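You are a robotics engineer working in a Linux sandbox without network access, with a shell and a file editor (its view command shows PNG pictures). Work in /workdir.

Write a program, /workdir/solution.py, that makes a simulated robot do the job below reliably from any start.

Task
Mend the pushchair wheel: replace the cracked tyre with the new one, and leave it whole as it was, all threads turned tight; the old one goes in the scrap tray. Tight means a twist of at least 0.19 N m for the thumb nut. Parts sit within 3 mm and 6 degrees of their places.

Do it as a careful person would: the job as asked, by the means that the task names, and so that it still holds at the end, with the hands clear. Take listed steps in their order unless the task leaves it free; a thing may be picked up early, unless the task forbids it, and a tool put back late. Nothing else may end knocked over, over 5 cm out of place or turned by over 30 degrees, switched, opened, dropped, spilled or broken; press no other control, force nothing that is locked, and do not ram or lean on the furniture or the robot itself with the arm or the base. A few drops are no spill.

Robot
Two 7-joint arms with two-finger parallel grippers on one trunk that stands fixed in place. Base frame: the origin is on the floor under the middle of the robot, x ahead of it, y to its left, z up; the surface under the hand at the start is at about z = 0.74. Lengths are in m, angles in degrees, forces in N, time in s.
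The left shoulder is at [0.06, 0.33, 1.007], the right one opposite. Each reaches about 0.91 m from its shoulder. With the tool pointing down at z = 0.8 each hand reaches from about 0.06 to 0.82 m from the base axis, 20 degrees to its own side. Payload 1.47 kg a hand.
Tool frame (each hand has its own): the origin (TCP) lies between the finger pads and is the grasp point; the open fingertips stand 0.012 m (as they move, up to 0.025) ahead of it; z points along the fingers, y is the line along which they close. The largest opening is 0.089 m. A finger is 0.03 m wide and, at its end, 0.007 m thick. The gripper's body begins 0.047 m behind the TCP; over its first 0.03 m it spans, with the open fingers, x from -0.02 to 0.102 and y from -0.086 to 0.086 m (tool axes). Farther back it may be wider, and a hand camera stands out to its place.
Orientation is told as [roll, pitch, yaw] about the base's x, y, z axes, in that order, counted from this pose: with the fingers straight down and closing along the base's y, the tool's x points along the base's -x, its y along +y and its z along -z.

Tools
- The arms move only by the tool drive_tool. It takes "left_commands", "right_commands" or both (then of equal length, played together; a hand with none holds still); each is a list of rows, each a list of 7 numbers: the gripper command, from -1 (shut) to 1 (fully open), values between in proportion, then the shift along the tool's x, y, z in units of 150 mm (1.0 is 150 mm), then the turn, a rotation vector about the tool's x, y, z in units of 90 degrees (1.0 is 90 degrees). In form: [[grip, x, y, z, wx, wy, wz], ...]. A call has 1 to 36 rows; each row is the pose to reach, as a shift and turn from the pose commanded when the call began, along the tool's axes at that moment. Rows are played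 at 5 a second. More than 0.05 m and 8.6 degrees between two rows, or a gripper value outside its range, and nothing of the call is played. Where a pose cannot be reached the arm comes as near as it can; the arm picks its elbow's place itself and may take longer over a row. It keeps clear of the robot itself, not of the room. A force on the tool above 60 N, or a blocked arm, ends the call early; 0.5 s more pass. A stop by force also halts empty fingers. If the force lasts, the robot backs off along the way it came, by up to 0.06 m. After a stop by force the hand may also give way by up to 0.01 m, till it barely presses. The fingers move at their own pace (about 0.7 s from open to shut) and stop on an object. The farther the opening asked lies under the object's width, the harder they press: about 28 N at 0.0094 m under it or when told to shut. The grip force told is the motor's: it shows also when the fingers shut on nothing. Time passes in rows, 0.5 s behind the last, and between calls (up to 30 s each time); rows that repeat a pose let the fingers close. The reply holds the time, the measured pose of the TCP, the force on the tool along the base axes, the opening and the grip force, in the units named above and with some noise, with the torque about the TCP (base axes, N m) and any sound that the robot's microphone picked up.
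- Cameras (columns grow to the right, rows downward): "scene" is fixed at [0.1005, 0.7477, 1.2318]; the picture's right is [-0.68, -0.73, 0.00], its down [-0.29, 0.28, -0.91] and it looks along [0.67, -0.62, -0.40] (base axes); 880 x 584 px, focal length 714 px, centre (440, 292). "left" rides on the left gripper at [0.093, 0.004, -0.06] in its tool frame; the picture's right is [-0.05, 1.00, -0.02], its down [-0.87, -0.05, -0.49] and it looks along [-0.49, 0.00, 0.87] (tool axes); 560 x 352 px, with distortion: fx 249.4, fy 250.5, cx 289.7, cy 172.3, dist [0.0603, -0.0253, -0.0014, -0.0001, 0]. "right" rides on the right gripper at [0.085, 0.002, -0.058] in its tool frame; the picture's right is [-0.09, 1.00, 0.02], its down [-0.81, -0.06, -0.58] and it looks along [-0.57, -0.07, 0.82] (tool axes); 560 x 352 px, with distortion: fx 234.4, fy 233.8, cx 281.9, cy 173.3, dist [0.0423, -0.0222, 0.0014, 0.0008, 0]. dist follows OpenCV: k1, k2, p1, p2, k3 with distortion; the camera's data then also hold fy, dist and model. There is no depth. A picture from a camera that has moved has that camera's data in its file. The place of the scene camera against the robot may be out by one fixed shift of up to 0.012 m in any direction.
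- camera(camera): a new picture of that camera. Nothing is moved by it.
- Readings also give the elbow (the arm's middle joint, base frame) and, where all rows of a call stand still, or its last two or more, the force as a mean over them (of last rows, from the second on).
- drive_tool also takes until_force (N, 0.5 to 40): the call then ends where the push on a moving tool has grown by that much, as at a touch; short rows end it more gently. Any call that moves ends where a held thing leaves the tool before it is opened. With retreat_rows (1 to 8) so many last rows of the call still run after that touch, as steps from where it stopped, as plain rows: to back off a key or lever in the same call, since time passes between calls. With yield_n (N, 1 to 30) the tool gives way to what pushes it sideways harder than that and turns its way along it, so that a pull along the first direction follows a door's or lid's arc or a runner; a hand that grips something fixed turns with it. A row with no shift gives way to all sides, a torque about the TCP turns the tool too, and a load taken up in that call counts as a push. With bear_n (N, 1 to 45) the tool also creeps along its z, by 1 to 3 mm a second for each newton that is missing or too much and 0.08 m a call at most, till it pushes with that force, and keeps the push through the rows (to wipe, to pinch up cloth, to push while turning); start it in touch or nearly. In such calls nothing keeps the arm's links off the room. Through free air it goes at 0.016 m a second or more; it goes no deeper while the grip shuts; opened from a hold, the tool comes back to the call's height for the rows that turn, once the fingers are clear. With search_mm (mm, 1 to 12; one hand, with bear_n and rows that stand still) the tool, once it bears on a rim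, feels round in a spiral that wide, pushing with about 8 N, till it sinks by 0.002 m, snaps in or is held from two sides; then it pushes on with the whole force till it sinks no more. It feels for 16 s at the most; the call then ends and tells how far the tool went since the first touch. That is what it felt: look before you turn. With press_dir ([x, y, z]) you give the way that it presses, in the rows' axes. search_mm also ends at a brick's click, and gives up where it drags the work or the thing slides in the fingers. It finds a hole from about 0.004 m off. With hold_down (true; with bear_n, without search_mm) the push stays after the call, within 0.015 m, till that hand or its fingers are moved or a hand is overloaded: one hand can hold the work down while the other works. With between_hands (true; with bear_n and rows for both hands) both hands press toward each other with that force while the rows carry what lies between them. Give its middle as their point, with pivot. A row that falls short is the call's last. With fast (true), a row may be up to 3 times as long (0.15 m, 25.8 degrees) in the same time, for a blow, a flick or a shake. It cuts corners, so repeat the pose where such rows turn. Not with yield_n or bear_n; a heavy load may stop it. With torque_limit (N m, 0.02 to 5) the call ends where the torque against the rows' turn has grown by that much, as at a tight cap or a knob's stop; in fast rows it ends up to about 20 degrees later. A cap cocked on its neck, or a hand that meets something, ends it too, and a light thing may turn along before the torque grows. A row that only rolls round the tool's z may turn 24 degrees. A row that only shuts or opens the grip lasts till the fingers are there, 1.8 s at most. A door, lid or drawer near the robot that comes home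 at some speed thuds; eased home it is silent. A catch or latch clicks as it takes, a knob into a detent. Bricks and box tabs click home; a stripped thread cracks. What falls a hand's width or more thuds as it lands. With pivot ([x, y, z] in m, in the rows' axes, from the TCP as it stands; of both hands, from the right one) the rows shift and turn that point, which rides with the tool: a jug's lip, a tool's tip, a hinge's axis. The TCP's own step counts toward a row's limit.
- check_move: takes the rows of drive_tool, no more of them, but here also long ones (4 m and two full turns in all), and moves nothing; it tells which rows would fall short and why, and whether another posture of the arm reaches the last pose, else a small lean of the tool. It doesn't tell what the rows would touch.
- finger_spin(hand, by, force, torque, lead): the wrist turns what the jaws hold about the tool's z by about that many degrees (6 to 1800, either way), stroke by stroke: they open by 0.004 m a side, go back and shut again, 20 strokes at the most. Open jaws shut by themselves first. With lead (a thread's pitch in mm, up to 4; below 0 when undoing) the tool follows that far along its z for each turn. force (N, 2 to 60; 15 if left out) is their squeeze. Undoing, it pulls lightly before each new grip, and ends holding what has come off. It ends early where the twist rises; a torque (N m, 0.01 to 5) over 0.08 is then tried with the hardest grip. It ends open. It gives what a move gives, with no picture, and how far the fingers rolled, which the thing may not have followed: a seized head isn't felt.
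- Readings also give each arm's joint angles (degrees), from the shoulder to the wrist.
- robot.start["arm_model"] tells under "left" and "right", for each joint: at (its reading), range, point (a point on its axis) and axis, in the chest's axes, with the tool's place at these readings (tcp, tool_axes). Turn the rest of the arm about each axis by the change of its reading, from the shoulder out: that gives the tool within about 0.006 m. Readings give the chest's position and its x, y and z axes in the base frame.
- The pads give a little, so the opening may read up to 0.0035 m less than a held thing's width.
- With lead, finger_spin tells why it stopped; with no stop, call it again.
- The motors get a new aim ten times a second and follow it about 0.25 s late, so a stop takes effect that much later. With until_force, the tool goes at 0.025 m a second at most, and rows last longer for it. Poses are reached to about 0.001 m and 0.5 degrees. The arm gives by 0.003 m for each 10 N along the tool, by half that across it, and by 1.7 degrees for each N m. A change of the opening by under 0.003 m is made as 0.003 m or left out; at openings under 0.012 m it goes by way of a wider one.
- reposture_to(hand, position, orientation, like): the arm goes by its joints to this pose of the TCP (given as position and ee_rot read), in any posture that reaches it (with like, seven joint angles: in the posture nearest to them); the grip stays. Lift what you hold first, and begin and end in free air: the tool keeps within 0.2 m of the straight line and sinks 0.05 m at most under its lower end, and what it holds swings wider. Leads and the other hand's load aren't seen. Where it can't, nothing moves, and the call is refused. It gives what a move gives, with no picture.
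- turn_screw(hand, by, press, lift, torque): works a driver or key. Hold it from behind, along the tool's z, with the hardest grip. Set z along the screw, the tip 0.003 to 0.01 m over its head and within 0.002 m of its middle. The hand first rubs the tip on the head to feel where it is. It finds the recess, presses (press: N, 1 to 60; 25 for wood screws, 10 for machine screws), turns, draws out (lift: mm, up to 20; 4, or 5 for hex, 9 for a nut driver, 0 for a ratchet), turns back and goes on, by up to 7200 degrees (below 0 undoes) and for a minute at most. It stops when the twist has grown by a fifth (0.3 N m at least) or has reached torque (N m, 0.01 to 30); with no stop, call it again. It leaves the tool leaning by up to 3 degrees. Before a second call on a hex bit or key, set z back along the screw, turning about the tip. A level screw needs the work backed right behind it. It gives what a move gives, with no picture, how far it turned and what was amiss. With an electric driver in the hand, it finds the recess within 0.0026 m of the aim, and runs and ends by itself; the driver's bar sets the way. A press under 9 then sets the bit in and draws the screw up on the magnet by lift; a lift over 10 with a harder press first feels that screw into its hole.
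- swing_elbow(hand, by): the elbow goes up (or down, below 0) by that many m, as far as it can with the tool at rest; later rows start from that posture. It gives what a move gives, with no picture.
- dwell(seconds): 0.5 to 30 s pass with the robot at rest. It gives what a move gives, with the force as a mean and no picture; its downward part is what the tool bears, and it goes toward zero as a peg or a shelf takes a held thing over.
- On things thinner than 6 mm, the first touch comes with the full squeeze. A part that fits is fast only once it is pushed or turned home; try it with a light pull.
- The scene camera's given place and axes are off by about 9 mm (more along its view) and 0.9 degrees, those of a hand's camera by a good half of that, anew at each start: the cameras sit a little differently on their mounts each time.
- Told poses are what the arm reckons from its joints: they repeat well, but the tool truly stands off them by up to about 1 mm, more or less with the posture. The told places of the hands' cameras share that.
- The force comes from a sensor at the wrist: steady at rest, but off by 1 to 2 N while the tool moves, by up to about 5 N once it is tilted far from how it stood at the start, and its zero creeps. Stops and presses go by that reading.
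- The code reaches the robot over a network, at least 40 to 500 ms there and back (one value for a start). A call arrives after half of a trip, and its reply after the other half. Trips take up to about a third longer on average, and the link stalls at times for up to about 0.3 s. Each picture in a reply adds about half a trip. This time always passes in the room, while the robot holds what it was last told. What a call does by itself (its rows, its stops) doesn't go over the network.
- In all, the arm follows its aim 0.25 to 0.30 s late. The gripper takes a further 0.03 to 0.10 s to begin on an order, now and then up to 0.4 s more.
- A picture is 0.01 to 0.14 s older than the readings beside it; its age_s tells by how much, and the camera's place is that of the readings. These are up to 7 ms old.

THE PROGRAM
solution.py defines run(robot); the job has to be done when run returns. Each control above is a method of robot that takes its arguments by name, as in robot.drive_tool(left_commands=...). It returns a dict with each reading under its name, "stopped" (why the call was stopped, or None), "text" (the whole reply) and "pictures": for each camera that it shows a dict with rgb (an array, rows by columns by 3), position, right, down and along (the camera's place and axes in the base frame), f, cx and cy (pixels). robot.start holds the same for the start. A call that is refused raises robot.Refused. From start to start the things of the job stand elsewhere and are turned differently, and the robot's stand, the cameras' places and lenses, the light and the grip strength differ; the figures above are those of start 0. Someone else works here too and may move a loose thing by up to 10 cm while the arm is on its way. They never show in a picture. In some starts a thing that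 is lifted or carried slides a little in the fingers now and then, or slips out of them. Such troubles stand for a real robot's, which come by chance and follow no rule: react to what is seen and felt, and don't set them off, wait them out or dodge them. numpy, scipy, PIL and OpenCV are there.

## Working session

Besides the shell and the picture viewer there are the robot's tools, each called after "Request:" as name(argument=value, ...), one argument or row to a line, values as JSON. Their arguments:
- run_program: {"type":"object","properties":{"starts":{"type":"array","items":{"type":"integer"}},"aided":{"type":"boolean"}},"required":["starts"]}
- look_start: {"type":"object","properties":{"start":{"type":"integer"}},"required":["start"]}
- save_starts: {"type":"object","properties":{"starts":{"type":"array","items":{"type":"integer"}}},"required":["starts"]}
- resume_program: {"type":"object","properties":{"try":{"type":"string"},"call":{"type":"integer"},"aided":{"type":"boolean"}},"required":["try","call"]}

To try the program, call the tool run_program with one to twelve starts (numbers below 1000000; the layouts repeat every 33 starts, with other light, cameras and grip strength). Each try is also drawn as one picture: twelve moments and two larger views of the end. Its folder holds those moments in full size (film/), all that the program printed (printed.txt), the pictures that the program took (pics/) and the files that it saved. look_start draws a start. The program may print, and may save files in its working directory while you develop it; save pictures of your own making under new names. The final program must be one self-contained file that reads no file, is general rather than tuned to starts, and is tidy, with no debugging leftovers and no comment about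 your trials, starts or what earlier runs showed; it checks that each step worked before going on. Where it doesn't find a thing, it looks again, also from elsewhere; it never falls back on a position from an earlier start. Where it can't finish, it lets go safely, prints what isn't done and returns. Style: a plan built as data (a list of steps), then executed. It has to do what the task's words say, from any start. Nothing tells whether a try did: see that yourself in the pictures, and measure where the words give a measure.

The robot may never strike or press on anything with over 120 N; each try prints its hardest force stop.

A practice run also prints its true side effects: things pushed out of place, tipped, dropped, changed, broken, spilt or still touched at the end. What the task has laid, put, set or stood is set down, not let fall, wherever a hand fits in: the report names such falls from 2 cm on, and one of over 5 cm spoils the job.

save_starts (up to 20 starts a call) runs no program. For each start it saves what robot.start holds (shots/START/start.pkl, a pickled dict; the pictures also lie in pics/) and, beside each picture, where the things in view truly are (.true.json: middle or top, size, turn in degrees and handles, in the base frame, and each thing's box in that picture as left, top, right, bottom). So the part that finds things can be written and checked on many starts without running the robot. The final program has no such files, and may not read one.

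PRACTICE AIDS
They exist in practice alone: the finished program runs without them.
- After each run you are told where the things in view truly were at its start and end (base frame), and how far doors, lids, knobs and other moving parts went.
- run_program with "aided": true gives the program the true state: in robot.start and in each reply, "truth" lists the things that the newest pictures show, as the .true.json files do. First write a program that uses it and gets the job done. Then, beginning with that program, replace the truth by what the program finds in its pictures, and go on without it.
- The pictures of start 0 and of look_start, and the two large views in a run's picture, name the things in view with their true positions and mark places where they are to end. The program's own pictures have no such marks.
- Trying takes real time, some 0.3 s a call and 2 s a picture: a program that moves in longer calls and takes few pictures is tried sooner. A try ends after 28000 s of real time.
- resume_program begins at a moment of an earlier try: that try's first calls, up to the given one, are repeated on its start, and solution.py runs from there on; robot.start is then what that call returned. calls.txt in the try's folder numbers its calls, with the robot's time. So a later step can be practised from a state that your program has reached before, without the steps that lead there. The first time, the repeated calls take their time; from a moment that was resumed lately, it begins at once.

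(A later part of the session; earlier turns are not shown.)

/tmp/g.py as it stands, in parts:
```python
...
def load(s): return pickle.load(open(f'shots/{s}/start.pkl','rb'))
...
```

```bash
cd /workdir/dev
cat > arm.py <<'E'
# ---------------------------------------------------------------- arms

TOOL_DOWN = np.diag([-1.0, 1.0, -1.0])
FULL_GAP = 0.089
SHOULDERS = {"left": np.array([0.06, 0.33, 1.007]), "right": np.array([0.06, -0.33, 1.007])}


class Trouble(Exception):
    """A step did not work out."""


def tool_axes(angles):
    return Rotation.from_euler("xyz", angles, degrees=True).as_matrix() @ TOOL_DOWN


def heading(degrees):
    return np.array([np.cos(np.radians(degrees)), np.sin(np.radians(degrees))])


def bearing(vector):
    return float(np.degrees(np.arctan2(vector[1], vector[0])))


def wrap(angle, period=360.0):
    return (angle + period / 2) % period - period / 2


def tip_length(gap):
    """How far the fingertips stand ahead of the TCP at this opening."""
    return float(np.interp(gap, [0, 0.02, 0.03, 0.045, 0.06, 0.089],
                           [0.0248, 0.0257, 0.0253, 0.0241, 0.0217, 0.0128]))


class Arm:
    """One arm, moved to poses in the base frame: a place and [roll, pitch, yaw], the yaw unwrapped."""

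    def __init__(self, robot, side, readings):
        self.robot, self.side, self.readings = robot, side, readings
        self.shoulder = SHOULDERS[side]
        self.grip = 1.0
        self.lens_shift, self.lens_turn = np.zeros(3), np.zeros(3)
        self.resync()

    def read(self, name):
        return np.array(self.readings[f"{self.side}_{name}"], float)

    @property
    def place(self):
        return self.read("position")

    @property
    def axes(self):
        return tool_axes(self.read("ee_rot"))

    @property
    def gap(self):
        return float(self.read("finger_gap"))

    @property
    def yaw(self):
        return float(self.aim_angles[2])

    def azimuth(self, place):
        return bearing(np.asarray(place)[:2] - self.shoulder[:2])

    def spare_reach(self, place):
        """How much farther out than this the hand could go, pointing down."""
        rise = place[2] + 0.247 - self.shoulder[2]
        reach = 0.076 + np.sqrt(max(0.649 ** 2 - rise ** 2, 0.0))
        return reach - np.linalg.norm(np.asarray(place)[:2] - self.shoulder[:2])

    def resync(self):
        """Takes the measured pose for the commanded one; the last joint tells which turn the yaw is in."""
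        self.aim, self.aim_angles = self.place, self.read("ee_rot")
        wrist = self.read("joint angles")[6] * (1 if self.side == "left" else -1)
        guess = self.azimuth(self.aim) + wrist - 180
        self.aim_angles[2] = guess + wrap(self.aim_angles[2] - guess)

    def call(self, control, **arguments):
        reply = getattr(self.robot, control)(**arguments)
        self.readings.update(reply)
        return reply

    def play(self, poses, **options):
        """Plays (place, angles) rows. Returns the reply, whose "short" tells that a row was out of reach."""
        axes = tool_axes(self.aim_angles)
        rows = []
        for place, angles in poses:
            turn = Rotation.from_matrix(axes.T @ tool_axes(angles)).as_rotvec(degrees=True)
            rows.append([float(v) for v in (self.grip, *(axes.T @ (place - self.aim) / 0.15), *(turn / 90))])
        start, start_angles = self.aim, self.aim_angles
        reply = self.call("drive_tool", **{f"{self.side}_commands": rows}, **options)
        reply["short"] = "out of reach" in reply["text"]
        self.aim, self.aim_angles = (np.array(v, float) for v in poses[-1])
        if reply["stopped"] or reply["short"] or "bear_n" in options:
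            line = self.aim - start
            if "until_force" in options and np.allclose(start_angles, self.aim_angles) and not reply["short"]:
                self.aim = start + line * (line @ (self.place - start)) / max(line @ line, 1e-12)
            else:
                self.resync()
        return reply

    def move(self, *places, yaw=None, tilt=(0.0, 0.0), gap=None, step=0.04, rest=0, **options):
        """Goes along straight lines through the places, turning on the longest of them."""
        if gap is not None:
            self.grip = float(np.clip(2 * gap / FULL_GAP - 1, -1, 1))
        corners = [self.aim] + [np.array(p, float) for p in places or [self.aim]]
        lengths = [np.linalg.norm(b - a) for a, b in zip(corners, corners[1:])]
        turning = int(np.argmax([np.linalg.norm((b - a)[:2]) for a, b in zip(corners, corners[1:])]))
        angles, goal = self.aim_angles, np.array([*tilt, self.yaw if yaw is None else yaw])
        poses = []
        for leg, (a, b) in enumerate(zip(corners, corners[1:])):
            turn = goal - angles if leg == turning else np.zeros(3)
            count = int(max(1, np.ceil(lengths[leg] / step), np.ceil(np.abs(turn).sum() / 8)))
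            poses += [(a + (b - a) * k / count, angles + turn * k / count) for k in range(1, count + 1)]
            angles = angles + turn
            if leg < len(lengths) - 1:
                poses.append(poses[-1])
        poses += [poses[-1]] * rest
        text = ""
        while True:
            count = 1
            while count < min(36, len(poses)) and np.abs(poses[count][1] - self.aim_angles).sum() < 170:
                count += 1
            reply = self.play(poses[:count], **options)
            poses, text = poses[count:], text + reply["text"]
            if not poses or reply["stopped"] or reply["short"]:
                return dict(reply, text=text)

    def shift(self, x=0.0, y=0.0, z=0.0, **options):
        return self.move(self.aim + [x, y, z], tilt=self.aim_angles[:2], **options)

    def settle(self, place, within=0.0003, **options):
        """Goes to a place in free air and trims the aim until the reading agrees with it."""
        place = np.array(place, float)
        self.move(place, rest=2, **options)
        for _ in range(3):
            error = place - self.place
            if np.linalg.norm(error[:2]) < within and abs(error[2]) < 2 * within:
                break
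            self.shift(*np.clip(error, -0.004, 0.004), rest=1)
        self.aim = place.copy() if np.linalg.norm(place - self.place) < 0.001 else self.place

    def feel_down(self, lowest, force=3.0, step=0.002):
        """Sinks until something is touched. Returns whether that happened above the lowest height."""
        return bool(self.shift(z=lowest - self.aim[2], step=step, until_force=force)["stopped"])

    def set_gap(self, gap):
        return self.shift(gap=gap)
E
cat > collect.py <<'E'
import pickle
class Log:
    n=0
def run(robot):
    rd=dict(robot.start); T={}
    arms={s:Arm(robot,s,rd) for s in ('left','right')}
    def upd(r):
        for t in r.get('truth') or []: T[t['name']]=t
    upd(robot.start)
    def snap(a,tag,cam=None):
        cam=cam or a.side
        r=robot.camera(camera=cam); upd(r)
        pickle.dump({'tag':tag,'cam':cam,'pic':r['pictures'][cam],'place':a.place,'axes':a.axes,'gap':a.gap,'truth':dict(T),'z0':z0},open('v%03d_%s.pkl'%(Log.n,tag),'wb')); Log.n+=1
    def show(a,tag,r=None):
        ex=[x for x in (r or rd)['text'].split('\n') if not x.startswith(('left_','right_','time','chest')) and 'joints allow' not in x and not x.startswith('stopped in row')]
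        print(tag,'t',rd['time'],'p',(a.place-[*c,z0]).round(4),'yaw',round(a.yaw),'F',a.read('contact_force'),'T',a.read('wrist_torque'),'gap',a.gap,a.read('finger_force'),ex or '')
    def inhand(a,name,tag):
        t=T[name]; print('   inhand',tag,name,(a.axes.T@(np.array(t['centre'])-a.place)*1000).round(1),'tilt',t['tilt'],'yaw',t['yaw'],'gap',a.gap)
    c=np.array(T['hub cap']['centre'][:2]); z0=T['new tyre']['foot_top_z'][0]
    a,o=(arms['left'],arms['right']) if c[1]>0 else (arms['right'],arms['left'])
    sg=1 if a.side=='left' else -1
    P=lambda xy,h:np.array([xy[0],xy[1],z0+h])
    park=P([0.27,c[1]-sg*0.5],0.33)
    o.move(park,yaw=o.azimuth(park)-45); print('idle',o.place,o.read('elbow'),o.read('joint angles'))
    az=a.azimuth(c); W=az-60
    hi=P(c-0.16*heading(az),0.36)
    a.move(hi,yaw=az-25,rest=1); snap(a,'survey'); snap(a,'survey_scene','scene'); show(a,'survey')
    for h,ys in ((0.215,(-40,-160,-280)),(0.16,(-280,-160,-40))):
        for y in ys:
            r=a.move(P(c,h),yaw=az+y,rest=2); snap(a,'cal'); show(a,'cal',r); 
        print(a.read('joint angles'))
    tyre=np.array(T['new tyre']['centre'][:2]); tray=np.array(T['scrap']['top'][:2])
    obst=[(c,0.085),(tyre,0.1),(tray,0.14)]
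    def spot(r):
        best=None
        for x in np.arange(-0.3,-0.05,0.01):
            for y in np.arange(-0.3,0.3,0.01):
                p=c+[x,y]; cl=min(np.linalg.norm(p-q)-rq-r for q,rq in obst)
                s=min(cl,0.045)*6-np.hypot(x,y)-0.2*np.linalg.norm(p-a.shoulder[:2])
                if best is None or s>best[0]: best=(s,p)
        obst.append((best[1],r)); return best[1]
    s0=spot(0.02); obst.pop()
    a.move(P(c,0.18),P(s0,0.18),P(s0,0.04),yaw=W,gap=0); a.feel_down(z0+0.01,2); show(a,'table')
    a.move(P(s0,0.18))
    # name, seat foot, tcp above foot, open gap, radius
    parts=[('hub cap',0.095,0.028,0.06,0.02),('thumb nut',0.102,0.027,0.045,0.015),('axle spacer',0.092,0.0275,0.04,0.011),('outer rim',0.060,0.0485,0.042,0.055)]
    for name,foot,up,gap,rad in parts:
        a.move(P(c,0.18),yaw=W,gap=gap,rest=1); snap(a,'stack_'+name[-3:])
        a.settle(P(c,foot+up+0.012)); a.settle(P(c,foot+up)); show(a,'at '+name)
        if name=='thumb nut':
            a.set_gap(0); y=a.yaw; t0=a.read('wrist_torque')[2]; tq=[]
            for k in range(5):
                a.move(yaw=a.yaw+1.0); tq.append(round(a.read('wrist_torque')[2]-t0,2))
            print('undo torque',tq); a.set_gap(gap)
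            for k in range(3):
                r=a.call('finger_spin',hand=a.side,by=-1800,force=40,lead=-1.5); a.resync(); show(a,'spin')
                if r['stopped']: break
            a.grip=-1
        else:
            a.set_gap(0); show(a,'shut')
        snap(a,'held0_'+name[-3:]); inhand(a,name,'seat')
        r=a.move(P(c,0.135+up),step=0.008); show(a,'lift',r)
        s=spot(rad)
        r=a.move(P(s,0.135+up),P(s,up+0.012),yaw=W,step=0.03); snap(a,'held1_'+name[-3:]); inhand(a,name,'carried')
        a.feel_down(z0+up-0.01,2); show(a,'set',r); a.set_gap(gap); a.move(P(s,0.18)); snap(a,'parked_'+name[-3:])
    def tyre_pose(centre,h,arm=a):
        z=arm.azimuth(centre); return P(centre-0.061*heading(z),h),z-90
    p,y=tyre_pose(c,0.18); a.move(p,yaw=y,gap=0.04,rest=1); snap(a,'oldtyre')
    a.settle(tyre_pose(c,0.0915)[0]); a.set_gap(0); show(a,'shut tyre'); a.move(p,step=0.01); snap(a,'held1_old'); inhand(a,'cracked tyre','lift')
    tray=np.array(T['scrap']['top'][:2]); dest=tray; print('spare',a.spare_reach(tyre_pose(dest,0.12)[0]))
    if a.spare_reach(tyre_pose(dest,0.12)[0])<0.005: dest=spot(0.075)
    p,y=tyre_pose(dest,0.15); r=a.move(p,yaw=y,step=0.03,rest=1); show(a,'over tray',r); snap(a,'tray'); snap(a,'tray_scene','scene'); inhand(a,'cracked tyre','carried')
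    a.move(tyre_pose(dest,0.062)[0]); a.feel_down(z0+0.035,2); show(a,'set'); a.set_gap(0.036); a.shift(z=0.11); snap(a,'tray_full')
    for k in range(3):
        n=np.array(T['new tyre']['centre'][:2]); p,y=tyre_pose(n,0.17); r=a.move([*a.aim[:2],z0+0.17],p,yaw=y,gap=0.05,rest=1); show(a,'over new',r); snap(a,'newtyre')
        if np.linalg.norm(n-T['new tyre']['centre'][:2])<0.003: break
        print('MOVED',n,T['new tyre']['centre'])
    a.settle(tyre_pose(n,0.0475)[0]); a.set_gap(0); show(a,'shut new'); snap(a,'held0_new'); inhand(a,'new tyre','seat')
    a.shift(z=0.006); a.shift(*(0.015*heading(bearing(n-c)))); a.move([*a.aim[:2],z0+0.185],step=0.02)
    p,y=tyre_pose(c,0.185); a.move(p,yaw=y,step=0.03,rest=1); snap(a,'held1_new'); inhand(a,'new tyre','carried')
    off=c-np.array(T['new tyre']['centre'][:2]); off=np.clip(off,-0.005,0.005)
    a.settle(tyre_pose(c+off,0.112)[0],step=0.02); snap(a,'held2_new'); a.feel_down(z0+0.08,3); show(a,'seat tyre'); a.set_gap(0.036); a.shift(z=0.09); snap(a,'newon'); print(T['new tyre'])
    for name,foot,up,gap,rad in parts[::-1]:
        for k in range(3):
            s=np.array(T[name]['centre'][:2]); a.move(P(s,0.18),P(s,up+0.07),yaw=W,gap=gap,rest=2); snap(a,'pick_'+name[-3:])
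            if np.linalg.norm(s-T[name]['centre'][:2])<0.003: break
            print('MOVED',s,T[name]['centre']); a.shift(z=0.08)
        a.settle(P(s,up+0.012)); a.settle(P(s,up)); a.set_gap(0); show(a,'shut '+name); snap(a,'held0_'+name[-3:]); inhand(a,name,'table')
        a.move(P(s,0.135+up),P(c,0.135+up),step=0.03); a.settle(P(c,0.131+up)); snap(a,'held2_'+name[-3:]); inhand(a,name,'carried')
        a.feel_down(z0+foot+up-0.005,3); show(a,'seat '+name)
        if a.place[2]>z0+up+0.118:
            r=a.shift(rest=3,bear_n=6,search_mm=5); show(a,'SEARCH',r); a.feel_down(z0+foot+up-0.005,3); show(a,'seat '+name)
        if name=='thumb nut':
            for k in range(3):
                r=a.call('finger_spin',hand=a.side,by=1800,force=20,lead=1.5,torque=0.3); a.resync(); show(a,'spin')
                if r['stopped']: break
            a.set_gap(0); t0=a.read('wrist_torque')[2]; tq=[]
            for k in range(5):
                a.move(yaw=a.yaw-0.5); tq.append(round(a.read('wrist_torque')[2]-t0,2))
                if abs(tq[-1])>0.35: break
            print('do torque',tq)
        if name=='hub cap':
            r=a.shift(rest=20,bear_n=35); show(a,'press',r)
        a.set_gap(gap); a.move(P(c,0.18)); a.move(yaw=W,rest=1); snap(a,'done_'+name[-3:])
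    print('end')
E
cat > head.py <<'E'
import cv2
import numpy as np
from scipy.optimize import least_squares
from scipy.spatial.transform import Rotation

E
cat head.py arm.py collect.py > ../solution.py
```

```text
(no output)
```

Request:
run_program(
  starts=[6,21],
  aided=true,
)

```text
start 6: the program ran to its end; ended at 646 s after 236 calls; force stops 0; side effects: none; picture: runs/009_start6/film.png
truly, at the start (base frame, m): new tyre middle [0.686, 0.392, 0.751], turned 28.0 degrees; outer rim middle [0.71, 0.136, 0.812], turned -82.0 degrees; hub cap middle [0.71, 0.136, 0.849], turned -82.0 degrees; cracked tyre middle [0.71, 0.136, 0.795], turned -82.0 degrees; scrap top [0.655, -0.113, 0.74], turned -111.0 degrees; scrap tray middle [0.655, -0.113, 0.75], turned -111.0 degrees
truly, at the end (base frame, m): inner rim middle [0.71, 0.136, 0.785], turned -81.0 degrees; new tyre middle [0.71, 0.136, 0.795], turned 7.0 degrees; outer rim middle [0.517, 0.279, 0.752], turned -81.0 degrees; axle spacer middle [0.71, 0.136, 0.799], turned -88.0 degrees; hub cap middle [0.71, 0.136, 0.849], turned -88.0 degrees; cracked tyre middle [0.654, -0.113, 0.755], turned -101.0 degrees; scrap tray middle [0.655, -0.113, 0.75], turned -111.0 degrees; wheel leaflet middle [0.978, 0.296, 0.869], turned -72.0 degrees
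7.0, 'tilt': 0, 'foot_top_z': [0.78, 0.81]}
shut outer rim t 379.1 p [-0.2396  0.0912  0.0488] yaw -77 F [0.4 0.3 0.4] T [-0.05  0.05  0.01] gap 0.0 15.2 
   inhand table outer rim [39.5 57.5 32.6] tilt 0 yaw -81.0 gap 0.0
   inhand carried outer rim [ 184.4 -154.1  163.7] tilt 0 yaw -81.0 gap 0.0
seat outer rim t 391.3 p [0.     0.0007 0.1488] yaw -77 F [0.2 0.  0.9] T [-0.02  0.08  0.01] gap 0.0 15.8 
shut axle spacer t 405.5 p [-0.1388 -0.0691  0.0274] yaw -77 F [0.3 0.3 0.5] T [-0.05  0.05  0.02] gap 0.0219 28.1 
   inhand table axle spacer [-1.1  0.6 22.4] tilt 0 yaw -82.0 gap 0.0219
   inhand carried axle spacer [-0.9  0.4 21.3] tilt 1 yaw -82.0 gap 0.0219
seat axle spacer t 414.9 p [0.     0.0002 0.1501] yaw -77 F [-0.1  0.7  0.7] T [-0.07  0.06  0.01] gap 0.0219 28.4 
SEARCH t 421.4 p [-0.0005  0.0004  0.0852] yaw -76 F [0.  0.2 1.1] T [-0.05  0.05  0.01] gap 0.0219 27.7 ['the left tool went since the first touch: [-0.0006, 0.0003, -0.0649]']
seat axle spacer t 425.0 p [-0.0005  0.0004  0.1145] yaw -76 F [0.4 0.4 0.1] T [-0.07  0.05  0.02] gap 0.0219 27.8 
shut thumb nut t 441.1 p [-0.1201  0.0913  0.0273] yaw -77 F [0.5 0.5 0.4] T [-0.09  0.02  0.02] gap 0.0275 28.2 
   inhand table thumb nut [-0.3 -0.  20.3] tilt 0 yaw -99.0 gap 0.0275
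   inhand carried thumb nut [-0.9 -0.1 20.3] tilt 0 yaw -99.0 gap 0.0275
seat thumb nut t 449.5 p [-0.0004  0.0004  0.1382] yaw -77 F [0.5 0.6 0.7] T [-0.07  0.07  0.02] gap 0.0275 27.9 
spin t 513.5 p [-3.000e-04 -1.000e-04  1.347e-01] yaw -367 F [0.2 0.4 0.5] T [-0.07  0.02  0.02] gap 0.042 0.0 ['fingers rolled: 1190.0', 'strokes: 7']
spin t 573.5 p [-9.000e-04  1.000e-04  1.332e-01] yaw -368 F [0.2 0.  0.6] T [-0.01  0.03  0.01] gap 0.0423 0.1 ['fingers rolled: 900.0', 'strokes: 6']
spin t 603.3 p [-0.0004  0.0002  0.133 ] yaw -264 F [0.2 0.2 0.5] T [-0.04  0.02  0.02] gap 0.042 0.0 ['fingers rolled: 63.0', 'strokes: 4', 'stopped: the twist at the wrist rose to the torque asked for']
do torque [np.float64(0.25), np.float64(0.41)]
shut hub cap t 624.5 p [-0.149   0.0102  0.0281] yaw -77 F [0.3 0.1 0.5] T [-0.04  0.02  0.02] gap 0.0396 27.8 
   inhand table hub cap [-0.2 -0.   9.1] tilt 0 yaw -82.0 gap 0.0396
   inhand carried hub cap [0.3 0.6 9.3] tilt 0 yaw -82.0 gap 0.0396
seat hub cap t 636.6 p [ 0.     -0.0004  0.1236] yaw -77 F [0.1 0.3 1. ] T [-0.05  0.02  0.02] gap 0.0396 27.1 
press t 641.4 p [ 0.0011 -0.0042  0.0838] yaw -76 F [-22.1   2.4  37.1] T [ 0.06 -0.11  0.12] gap 0.0408 25.9 ['heard: snap']
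end

start 21: the program ran to its end; ended at 760 s after 234 calls; force stops 0; side effects: none; picture: runs/009_start21/film.png
truly, at the start (base frame, m): new tyre middle [0.503, -0.362, 0.752], turned 87.0 degrees; outer rim middle [0.609, -0.168, 0.813], turned -90.0 degrees; hub cap middle [0.609, -0.168, 0.85], turned -90.0 degrees; cracked tyre middle [0.609, -0.168, 0.796], turned -90.0 degrees; scrap top [0.558, 0.098, 0.741], turned -90.0 degrees; scrap tray middle [0.558, 0.098, 0.751], turned -90.0 degrees
truly, at the end (base frame, m): new tyre middle [0.609, -0.167, 0.796], turned 108.0 degrees; outer rim middle [0.61, -0.168, 0.813], turned -90.0 degrees; axle spacer middle [0.502, -0.225, 0.742], turned -90.0 degrees; hub cap middle [0.609, -0.168, 0.85], turned -89.0 degrees; cracked tyre middle [0.556, 0.095, 0.756], turned -67.0 degrees; scrap top [0.557, 0.099, 0.741], turned -90.0 degrees; wheel leaflet middle [0.898, -0.184, 0.87], turned -81.0 degrees; scrap tray middle [0.557, 0.099, 0.751], turned -90.0 degrees
.0596  0.048 ] yaw -44 F [-0.1 -0.1 -0.1] T [ 0.01 -0.03  0.01] gap 0.0281 27.4 
   inhand table outer rim [ 0.   0.4 32. ] tilt 0 yaw -90.0 gap 0.0281
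   inhand carried outer rim [-0.4  0.  32. ] tilt 0 yaw -90.0 gap 0.0281
seat outer rim t 460.0 p [2.000e-04 1.000e-04 1.083e-01] yaw -44 F [0.2 0.2 0.4] T [-0.09  0.    0.  ] gap 0.0281 28.1 
shut axle spacer t 482.7 p [-0.1998 -0.0699  0.0265] yaw -44 F [ 0.   0.2 -0.1] T [-0.05  0.    0.01] gap 0.0 22.6 
   inhand table axle spacer [-58.3  73.3  21.5] tilt 0 yaw -90.0 gap 0.0
   inhand carried axle spacer [  37.5 -114.4  153.1] tilt 0 yaw -90.0 gap 0.0
seat axle spacer t 496.1 p [-0.0002 -0.0008  0.1488] yaw -44 F [-0.3 -0.2  0.5] T [-0.01 -0.02  0.01] gap 0.0 22.6 
SEARCH t 513.7 p [1.700e-03 1.000e-04 1.488e-01] yaw -44 F [-2.4  1.3  6.7] T [0.03 0.05 0.  ] gap 0.0 23.1 ['the right tool went since the first touch: [0.0019, 0.0009, 0.0]']
seat axle spacer t 515.3 p [ 0.002  -0.0011  0.1489] yaw -44 F [-0.6  0.4  0.6] T [-0.03 -0.07  0.02] gap 0.0 22.9 
shut thumb nut t 534.6 p [-0.1301  0.0697  0.027 ] yaw -44 F [-0.4  0.2 -0.3] T [-0.08 -0.04  0.01] gap 0.0297 27.7 
   inhand table thumb nut [ 0.8 -0.3 20. ] tilt 0 yaw -99.0 gap 0.0297
   inhand carried thumb nut [ 1.3  0.3 19.9] tilt 0 yaw -99.0 gap 0.0297
seat thumb nut t 545.8 p [0.0003 0.     0.1381] yaw -44 F [ 0.3 -0.3  0.7] T [-0.04 -0.01  0.  ] gap 0.0292 28.1 
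spin t 611.2 p [0.0006 0.     0.1348] yaw -304 F [ 0.  -0.3 -0.2] T [ 0.04 -0.02  0.01] gap 0.044 0.1 ['fingers rolled: 1160.0', 'strokes: 7']
spin t 672.4 p [6.000e-04 1.000e-04 1.322e-01] yaw -304 F [-0.6  0.2  0.4] T [-0.05 -0.09  0.03] gap 0.0421 0.0 ['fingers rolled: 900.0', 'strokes: 6']
spin t 696.4 p [ 0.0004 -0.0004  0.1321] yaw -231 F [0.  0.2 0.3] T [-0.04  0.    0.02] gap 0.0421 0.1 ['fingers rolled: 89.0', 'strokes: 3', 'stopped: the twist at the wrist rose to the torque asked for']
do torque [np.float64(0.15), np.float64(0.15), np.float64(0.3), np.float64(0.33), np.float64(0.32)]
shut hub cap t 732.5 p [-0.1492 -0.0083  0.0285] yaw -44 F [-0.2 -0.1  0.3] T [-0.01 -0.04  0.03] gap 0.0389 27.5 
   inhand table hub cap [-0.7 -0.4 10.5] tilt 0 yaw -90.0 gap 0.0389
   inhand carried hub cap [ 0.1  0.4 10.4] tilt 0 yaw -90.0 gap 0.0389
seat hub cap t 748.3 p [0.000e+00 1.000e-04 1.244e-01] yaw -44 F [-0.4  0.   1.6] T [-0.06 -0.07  0.02] gap 0.0389 28.0 
press t 753.6 p [0.     0.0004 0.1221] yaw -44 F [-12.6  -9.6  34.4] T [-0.37  0.29  0.01] gap 0.0389 28.3 ['heard: snap']
end
```

```bash
cd /workdir; cat runs/*_start6/printed.txt | cut -c1-220
```

```text
idle [ 0.27   -0.3635  1.0655] [-0.1448 -0.361   1.2209] [   6.4  -54.1   -8.7  141.3   -7.    92.5 -124.9]
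survey t 12.7 p [-0.1534  0.0462  0.36  ] yaw -42 F [-0.2 -0.3 -0.2] T [ 0.04 -0.03  0.  ] gap 0.0887 0.0 
cal t 15.2 p [-1.000e-04  1.000e-03  2.154e-01] yaw -57 F [ 0.  -0.1  0. ] T [0.02 0.   0.  ] gap 0.0887 0.0 
cal t 19.3 p [-0.0007  0.0005  0.2156] yaw -177 F [-0.1  0.   0.2] T [ 0.   -0.03 -0.01] gap 0.0887 0.1 
cal t 23.4 p [-0.0003  0.0009  0.2148] yaw -297 F [0. 0. 0.] T [0.01 0.   0.  ] gap 0.0887 0.0 
[ -0.4  52.3  38.4  49.1 -29.5  85.9 -88.9]
cal t 24.9 p [-0.0003  0.0003  0.16  ] yaw -297 F [-0.1  0.   0.2] T [ 0.01 -0.02  0.  ] gap 0.0887 0.1 
cal t 29.0 p [-0.0002  0.0005  0.1599] yaw -177 F [0.1 0.1 0.1] T [-0.01  0.01  0.  ] gap 0.0887 0.1 
cal t 33.2 p [-0.0003  0.0012  0.1602] yaw -57 F [ 0.  -0.1  0. ] T [0.03 0.   0.  ] gap 0.0887 0.0 
[ 18.1  47.6  -2.9  59.    2.3  73.6 138.8]
table t 39.0 p [-0.1503  0.0107  0.0245] yaw -77 F [-0.1  0.   0.5] T [0. 0. 0.] gap 0.0 20.3 
at hub cap t 50.8 p [7.000e-04 1.000e-04 1.231e-01] yaw -77 F [0.1 0.  0. ] T [0.   0.01 0.  ] gap 0.06 0.1 
shut t 52.4 p [-0.0003  0.      0.1229] yaw -77 F [0.1 0.  0.1] T [-0.01  0.02  0.03] gap 0.0396 27.7 
   inhand seat hub cap [-0.1  0.3  9.9] tilt 0 yaw -82.0 gap 0.0396
lift t 54.3 p [0.0002 0.0003 0.1629] yaw -77 F [ 0.  -0.2 -0.7] T [0.03 0.01 0.  ] gap 0.0396 27.4 ['heard: pop']
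   inhand carried hub cap [-0.3  0.4 10.2] tilt 0 yaw -82.0 gap 0.0396
set t 59.7 p [-0.1494  0.0099  0.0285] yaw -77 F [0.1 0.2 0.5] T [0.   0.02 0.  ] gap 0.0396 27.5 
at thumb nut t 72.5 p [0.     0.0012 0.1291] yaw -77 F [0.  0.  0.1] T [-0.01 -0.01  0.  ] gap 0.0449 0.0 
undo torque [np.float64(-0.11), np.float64(-0.08), np.float64(-0.06), np.float64(-0.04), np.float64(-0.13)]
spin t 141.6 p [-4.000e-04  1.000e-04  1.316e-01] yaw -32 F [-0.1 -0.2  0.3] T [ 0.02 -0.02  0.01] gap 0.0449 0.1 ['fingers rolled: -760.0', 'strokes: 5']
spin t 206.4 p [ 0.0002 -0.0011  0.1349] yaw -32 F [ 0.2 -0.2  0.4] T [0.03 0.03 0.02] gap 0.0456 0.1 ['fingers rolled: -720.0', 'strokes: 5']
spin t 265.9 p [-0.0003 -0.0009  0.1426] yaw -32 F [ 0.2  0.  -0.6] T [-0.01  0.03  0.  ] gap 0.0275 27.4 ['fingers rolled: -720.0', 'strokes: 5', 'stopped: it has come off its thread and is still held']
   inhand seat thumb nut [-0.2 -0.1 19.6] tilt 1 yaw -54.0 gap 0.0275
lift t 267.3 p [-0.0008  0.0004  0.1624] yaw -32 F [ 0.2  0.  -0.4] T [0.   0.02 0.01] gap 0.0275 27.7 
   inhand carried thumb nut [ 0.3  0.2 23. ] tilt 0 yaw -99.0 gap 0.0275
set t 272.5 p [-0.1204  0.0903  0.0305] yaw -77 F [ 0.4 -0.2  0.6] T [0.02 0.04 0.03] gap 0.0275 27.5 
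at axle spacer t 285.6 p [-0.0004  0.      0.1198] yaw -77 F [ 0.3 -0.1  0.2] T [0.   0.04 0.01] gap 0.0405 0.1 
shut t 286.8 p [-0.0004  0.      0.1197] yaw -77 F [ 0.4 -0.1  0.3] T [-0.01  0.05  0.01] gap 0.0219 27.9 
   inhand seat axle spacer [-0.2  0.4 22.7] tilt 0 yaw -82.0 gap 0.0219
lift t 288.7 p [-1.000e-04  1.000e-04  1.632e-01] yaw -77 F [0.3 0.  0.2] T [-0.01  0.05  0.02] gap 0.0219 27.6 
   inhand carried axle spacer [ 0.2  0.4 22.6] tilt 0 yaw -82.0 gap 0.0219
set t 295.1 p [-0.1398 -0.0703  0.0281] yaw -77 F [0.3 0.  0.8] T [-0.01  0.02  0.01] gap 0.0219 28.2 
at outer rim t 309.0 p [ 0.0003 -0.0013  0.1085] yaw -77 F [0.2 0.1 0.3] T [-0.04  0.01  0.01] gap 0.0428 0.0 
shut t 310.0 p [ 0.0003 -0.0013  0.1086] yaw -77 F [0.3 0.  0.4] T [-0.03 -0.01  0.01] gap 0.0275 28.5 
   inhand seat outer rim [ 1.2  0.  32.6] tilt 0 yaw -82.0 gap 0.0275
lift t 312.7 p [-0.0002  0.0003  0.1843] yaw -77 F [ 0.3  0.  -0.3] T [-0.01  0.03  0.  ] gap 0.0275 28.0 
   inhand carried outer rim [ 0.8  0.2 32.2] tilt 0 yaw -82.0 gap 0.0275
set t 318.8 p [-0.2404  0.0899  0.0488] yaw -77 F [0.3 0.1 0.6] T [-0.01  0.01  0.01] gap 0.0275 28.6 
shut tyre t 329.0 p [-0.058   0.0183  0.0904] yaw -107 F [ 2.3 -0.8  0.4] T [-0.04  0.09 -0.01] gap 0.0216 28.1 
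   inhand lift cracked tyre [-0.9 59.3 30. ] tilt 2 yaw -81.0 gap 0.0213
spare 0.0370560202907948
over tray t 333.9 p [-0.1036 -0.2137  0.1492] yaw -127 F [ 0.2  0.2 -1.1] T [0.01 0.07 0.01] gap 0.0213 28.1 
   inhand carried cracked tyre [-0.1 59.3 29.1] tilt 3 yaw -101.0 gap 0.0213
set t 337.6 p [-0.1034 -0.2129  0.0519] yaw -127 F [0.5 0.  0.5] T [0.   0.08 0.01] gap 0.0213 27.4 
over new t 344.3 p [-0.0855  0.2498  0.1701] yaw -84 F [0.2 0.2 0.5] T [-0.05  0.01  0.01] gap 0.0496 0.1 
shut new t 351.2 p [-0.0849  0.2506  0.0472] yaw -84 F [-0.4 -0.1  1.4] T [-0.04  0.12  0.  ] gap 0.0224 27.4 
   inhand seat new tyre [ 0.4 59.4 29.9] tilt 1 yaw 29.0 gap 0.0224
   inhand carried new tyre [ 0.2 58.4 28.9] tilt 3 yaw 7.0 gap 0.0216
seat tyre t 366.2 p [-0.0573  0.0166  0.0893] yaw -107 F [0.8 0.1 0.8] T [-0.03  0.07  0.02] gap 0.0213 28.2 
{'name': 'new tyre', 'centre': [0.71, 0.136, 0.795], 'size': [0.144, 0.144, 0.03], 'yaw': 7.0, 'tilt': 0, 'foot_top_z': [0.78, 0.81]}
shut outer rim t 379.1 p [-0.2396  0.0912  0.0488] yaw -77 F [0.4 0.3 0.4] T [-0.05  0.05  0.01] gap 0.0 15.2 
   inhand table outer rim [39.5 57.5 32.6] tilt 0 yaw -81.0 gap 0.0
   inhand carried outer rim [ 184.4 -154.1  163.7] tilt 0 yaw -81.0 gap 0.0
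seat outer rim t 391.3 p [0.     0.0007 0.1488] yaw -77 F [0.2 0.  0.9] T [-0.02  0.08  0.01] gap 0.0 15.8 
shut axle spacer t 405.5 p [-0.1388 -0.0691  0.0274] yaw -77 F [0.3 0.3 0.5] T [-0.05  0.05  0.02] gap 0.0219 28.1 
   inhand table axle spacer [-1.1  0.6 22.4] tilt 0 yaw -82.0 gap 0.0219
   inhand carried axle spacer [-0.9  0.4 21.3] tilt 1 yaw -82.0 gap 0.0219
seat axle spacer t 414.9 p [0.     0.0002 0.1501] yaw -77 F [-0.1  0.7  0.7] T [-0.07  0.06  0.01] gap 0.0219 28.4 
SEARCH t 421.4 p [-0.0005  0.0004  0.0852] yaw -76 F [0.  0.2 1.1] T [-0.05  0.05  0.01] gap 0.0219 27.7 ['the left tool went since the first touch: [-0.0006, 0.0003, -0.0649]']
seat axle spacer t 425.0 p [-0.0005  0.0004  0.1145] yaw -76 F [0.4 0.4 0.1] T [-0.07  0.05  0.02] gap 0.0219 27.8 
shut thumb nut t 441.1 p [-0.1201  0.0913  0.0273] yaw -77 F [0.5 0.5 0.4] T [-0.09  0.02  0.02] gap 0.0275 28.2 
   inhand table thumb nut [-0.3 -0.  20.3] tilt 0 yaw -99.0 gap 0.0275
   inhand carried thumb nut [-0.9 -0.1 20.3] tilt 0 yaw -99.0 gap 0.0275
seat thumb nut t 449.5 p [-0.0004  0.0004  0.1382] yaw -77 F [0.5 0.6 0.7] T [-0.07  0.07  0.02] gap 0.0275 27.9 
spin t 513.5 p [-3.000e-04 -1.000e-04  1.347e-01] yaw -367 F [0.2 0.4 0.5] T [-0.07  0.02  0.02] gap 0.042 0.0 ['fingers rolled: 1190.0', 'strokes: 7']
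spin t 573.5 p [-9.000e-04  1.000e-04  1.332e-01] yaw -368 F [0.2 0.  0.6] T [-0.01  0.03  0.01] gap 0.0423 0.1 ['fingers rolled: 900.0', 'strokes: 6']
spin t 603.3 p [-0.0004  0.0002  0.133 ] yaw -264 F [0.2 0.2 0.5] T [-0.04  0.02  0.02] gap 0.042 0.0 ['fingers rolled: 63.0', 'strokes: 4', 'stopped: the twist at the wrist rose to the torque asked for']
do torque [np.float64(0.25), np.float64(0.41)]
shut hub cap t 624.5 p [-0.149   0.0102  0.0281] yaw -77 F [0.3 0.1 0.5] T [-0.04  0.02  0.02] gap 0.0396 27.8 
   inhand table hub cap [-0.2 -0.   9.1] tilt 0 yaw -82.0 gap 0.0396
   inhand carried hub cap [0.3 0.6 9.3] tilt 0 yaw -82.0 gap 0.0396
seat hub cap t 636.6 p [ 0.     -0.0004  0.1236] yaw -77 F [0.1 0.3 1. ] T [-0.05  0.02  0.02] gap 0.0396 27.1 
press t 641.4 p [ 0.0011 -0.0042  0.0838] yaw -76 F [-22.1   2.4  37.1] T [ 0.06 -0.11  0.12] gap 0.0408 25.9 ['heard: snap']
end
```

```bash
cd /workdir/dev
cat > e7.py <<'E'
def run(robot):
    rd=dict(robot.start); a=Arm(robot,'left',rd); o=Arm(robot,'right',rd)
    o.move([0.27,-0.36,1.06],yaw=-50)
    p=np.array([0.70,0.136,0.93])
    def sh(tag): print(tag,((a.place-p)*1000).round(1),'aim',((a.aim-p)*1000).round(1),a.read('ee_rot'))
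    a.move(p+[0,0,0.04],p,yaw=-77); sh('arrive')
    for k in range(3): a.shift(); sh('null')
    for k in range(8): a.shift(y=0.0003); sh('+.3y')
    for k in range(8): a.shift(y=-0.0003); sh('-.3y')
    for k in range(5): a.shift(x=-0.0005); sh('-.5x')
    for k in range(5): a.shift(x=0.0005); sh('+.5x')
    for k in range(8): a.shift(z=-0.002,step=0.002); sh('-2z')
    for k in range(4):
        a.move(p+[0,0,0.02]); a.move(p-[0,0,0.01],step=0.002); sh('slow')
    for k in range(4):
        a.move(p+[0,0,0.02]); a.move(p-[0,0,0.01],step=0.01); sh('mid')
E
cat head.py arm.py e7.py > ../solution.py; cd ..; ls runs/009_start6/*.pkl | xargs -n1 basename | tr '\n' ' '
cat > dev/pm.py <<'E'
import sys,pickle,glob
from PIL import Image,ImageDraw
out,cols,sc=sys.argv[1],int(sys.argv[2]),float(sys.argv[3]); fs=sys.argv[4:]
crop=None
if fs[0].startswith('@'): crop=tuple(map(int,fs[0][1:].split(','))); fs=fs[1:]
ims=[]
for f in fs:
    im=Image.fromarray(pickle.load(open(f,'rb'))['pic']['rgb'])
    if crop: im=im.crop(crop)
    ims.append((f,im))
w,h=ims[0][1].size; w=int(w*sc); h=int(h*sc)
W=Image.new('RGB',(w*cols,h*((len(ims)+cols-1)//cols)))
for i,(f,im) in enumerate(ims):
    im=im.resize((w,h),Image.BICUBIC); ImageDraw.Draw(im).text((3,3),f[5:-4],fill='yellow'); W.paste(im,(w*(i%cols),h*(i//cols)))
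W.save(out)
E
r=runs/009_start21; python3 dev/pm.py /tmp/m.png 4 0.8 $r/v000* $r/v002* $r/v003* $r/v006* $r/*oldtyre* $r/*_tray.pkl $r/*newtyre* $r/*held2_new* $r/*pick_rim* $r/*pick_cer* $r/*held0_nut*
```

```text
v000_survey.pkl v001_survey_scene.pkl v002_cal.pkl v003_cal.pkl v004_cal.pkl v005_cal.pkl v006_cal.pkl v007_cal.pkl v008_stack_cap.pkl v009_held0_cap.pkl v010_held1_cap.pkl v011_parked_cap.pkl v012_stack_nut.pkl v013_held0_nut.pkl v014_held1_nut.pkl v015_parked_nut.pkl v016_stack_cer.pkl v017_held0_cer.pkl v018_held1_cer.pkl v019_parked_cer.pkl v020_stack_rim.pkl v021_held0_rim.pkl v022_held1_rim.pkl v023_parked_rim.pkl v024_oldtyre.pkl v025_held1_old.pkl v026_tray.pkl v027_tray_scene.pkl v028_tray_full.pkl v029_newtyre.pkl v030_held0_new.pkl v031_held1_new.pkl v032_held2_new.pkl v033_newon.pkl v034_pick_rim.pkl v035_held0_rim.pkl v036_held2_rim.pkl v037_done_rim.pkl v038_pick_cer.pkl v039_held0_cer.pkl v040_held2_cer.pkl v041_done_cer.pkl v042_pick_nut.pkl v043_held0_nut.pkl v044_held2_nut.pkl v045_done_nut.pkl v046_pick_cap.pkl v047_held0_cap.pkl v048_held2_cap.pkl v049_done_cap.pkl 
```

Request:
run_program(
  starts=[6],
  aided=true,
)

```text
start 6: the program ran to its end; ended at 80 s after 56 calls; force stops 0; side effects: none; picture: runs/010_start6/film.png
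truly, at the start (base frame, m): new tyre middle [0.686, 0.392, 0.751], turned 28.0 degrees; outer rim middle [0.71, 0.136, 0.812], turned -82.0 degrees; hub cap middle [0.71, 0.136, 0.849], turned -82.0 degrees; cracked tyre middle [0.71, 0.136, 0.795], turned -82.0 degrees; scrap top [0.655, -0.113, 0.74], turned -111.0 degrees; scrap tray middle [0.655, -0.113, 0.75], turned -111.0 degrees
truly, at the end (base frame, m): new tyre middle [0.686, 0.392, 0.751], turned 28.0 degrees; outer rim middle [0.71, 0.136, 0.812], turned -82.0 degrees; hub cap middle [0.71, 0.136, 0.849], turned -82.0 degrees; cracked tyre middle [0.71, 0.136, 0.795], turned -82.0 degrees; scrap top [0.655, -0.113, 0.74], turned -111.0 degrees; scrap tray middle [0.655, -0.113, 0.75], turned -111.0 degrees; wheel leaflet middle [0.978, 0.296, 0.869], turned -72.0 degrees
9  0. ] aim [0.  0.6 0. ] [  0.   -0.1 -76.9]
+.3y [-0.2  0.9  0. ] aim [0.  0.9 0. ] [  0.   -0.1 -76.9]
+.3y [-0.3  2.3  0.1] aim [0.  1.2 0. ] [  0.   -0.1 -76.9]
+.3y [-0.4  2.3  0.1] aim [0.  1.5 0. ] [  0.   -0.1 -76.9]
+.3y [-0.4  2.3  0.1] aim [0.  1.8 0. ] [  0.   -0.1 -76.9]
+.3y [-0.4  2.3  0.1] aim [0.  2.1 0. ] [  0.   -0.1 -76.9]
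+.3y [0.4 3.2 0. ] aim [0.  2.4 0. ] [  0.   -0.1 -76.9]
-.3y [0.4 3.1 0. ] aim [0.  2.1 0. ] [  0.   -0.1 -76.9]
-.3y [-0.4  2.4  0. ] aim [0.  1.8 0. ] [  0.   -0.1 -76.9]
-.3y [-0.4  2.4  0. ] aim [0.  1.5 0. ] [  0.   -0.1 -76.9]
-.3y [-0.4  2.4  0. ] aim [0.  1.2 0. ] [  0.   -0.1 -76.9]
-.3y [-0.3  0.9  0. ] aim [0.  0.9 0. ] [  0.   -0.1 -76.9]
-.3y [-0.3  1.   0. ] aim [0.  0.6 0. ] [  0.   -0.1 -76.9]
-.3y [-0.3  1.   0. ] aim [0.  0.3 0. ] [  0.   -0.1 -76.9]
-.3y [-0.3  1.   0. ] aim [0. 0. 0.] [  0.   -0.1 -76.9]
-.5x [-1.2  0.2  0. ] aim [-0.5  0.   0. ] [  0.   -0.1 -76.9]
-.5x [-1.3  0.3  0. ] aim [-1.  0.  0.] [  0.   -0.1 -76.9]
-.5x [-1.8  0.7 -0.2] aim [-1.5  0.   0. ] [  0.   -0.1 -76.9]
-.5x [-2.5  0.1  0.1] aim [-2.  0.  0.] [  0.   -0.1 -76.9]
-.5x [-2.5  0.1  0.2] aim [-2.5  0.   0. ] [  0.   -0.1 -76.9]
+.5x [-2.5  0.1  0.2] aim [-2.  0.  0.] [  0.   -0.1 -76.9]
+.5x [-1.9  0.9 -0.1] aim [-1.5  0.   0. ] [  0.   -0.1 -76.9]
+.5x [-1.9  0.8 -0.2] aim [-1.  0.  0.] [  0.   -0.1 -76.9]
+.5x [-1.1  0.2  0. ] aim [-0.5  0.   0. ] [  0.   -0.1 -76.9]
+.5x [-0.4  0.8 -0.1] aim [0. 0. 0.] [  0.   -0.1 -76.9]
-2z [-0.2  0.7 -2.5] aim [ 0.  0. -2.] [  0.   -0.1 -76.9]
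-2z [ 0.1  0.9 -4. ] aim [ 0.  0. -4.] [  0.   -0.1 -76.9]
-2z [-0.9  0.3 -6.8] aim [ 0.  0. -6.] [ -0.1   0.  -76.9]
-2z [-0.7  0.2 -8.4] aim [ 0.  0. -8.] [  0.   -0.1 -76.9]
-2z [-0.8  0.3 -9.5] aim [  0.   0. -10.] [  0.   -0.1 -76.9]
-2z [ -0.6   0.1 -11.8] aim [  0.   0. -12.] [  0.   -0.1 -76.9]
-2z [ -0.3   0.3 -14.1] aim [  0.   0. -14.] [  0.   -0.1 -76.9]
-2z [ -0.3   0.3 -16.3] aim [  0.   0. -16.] [  0.   -0.1 -76.9]
slow [ -0.4   0.6 -10.1] aim [  0.   0. -10.] [  0.   -0.1 -76.9]
slow [  0.1   0.1 -10.1] aim [  0.   0. -10.] [  0.   -0.1 -76.9]
slow [ -0.4   0.5 -10. ] aim [  0.   0. -10.] [  0.   -0.1 -76.9]
slow [ -0.7   0.7 -10.6] aim [  0.   0. -10.] [  0.   -0.1 -76.9]
mid [-0.4  0.8 -9.8] aim [  0.   0. -10.] [  0.   -0.1 -76.9]
mid [-0.2  0.5 -9.8] aim [  0.   0. -10.] [  0.   -0.1 -76.9]
mid [ -0.7   0.3 -10. ] aim [  0.   0. -10.] [  0.   -0.1 -76.9]
mid [ -0.4   0.4 -10.1] aim [  0.   0. -10.] [ -0.1   0.  -76.9]
```

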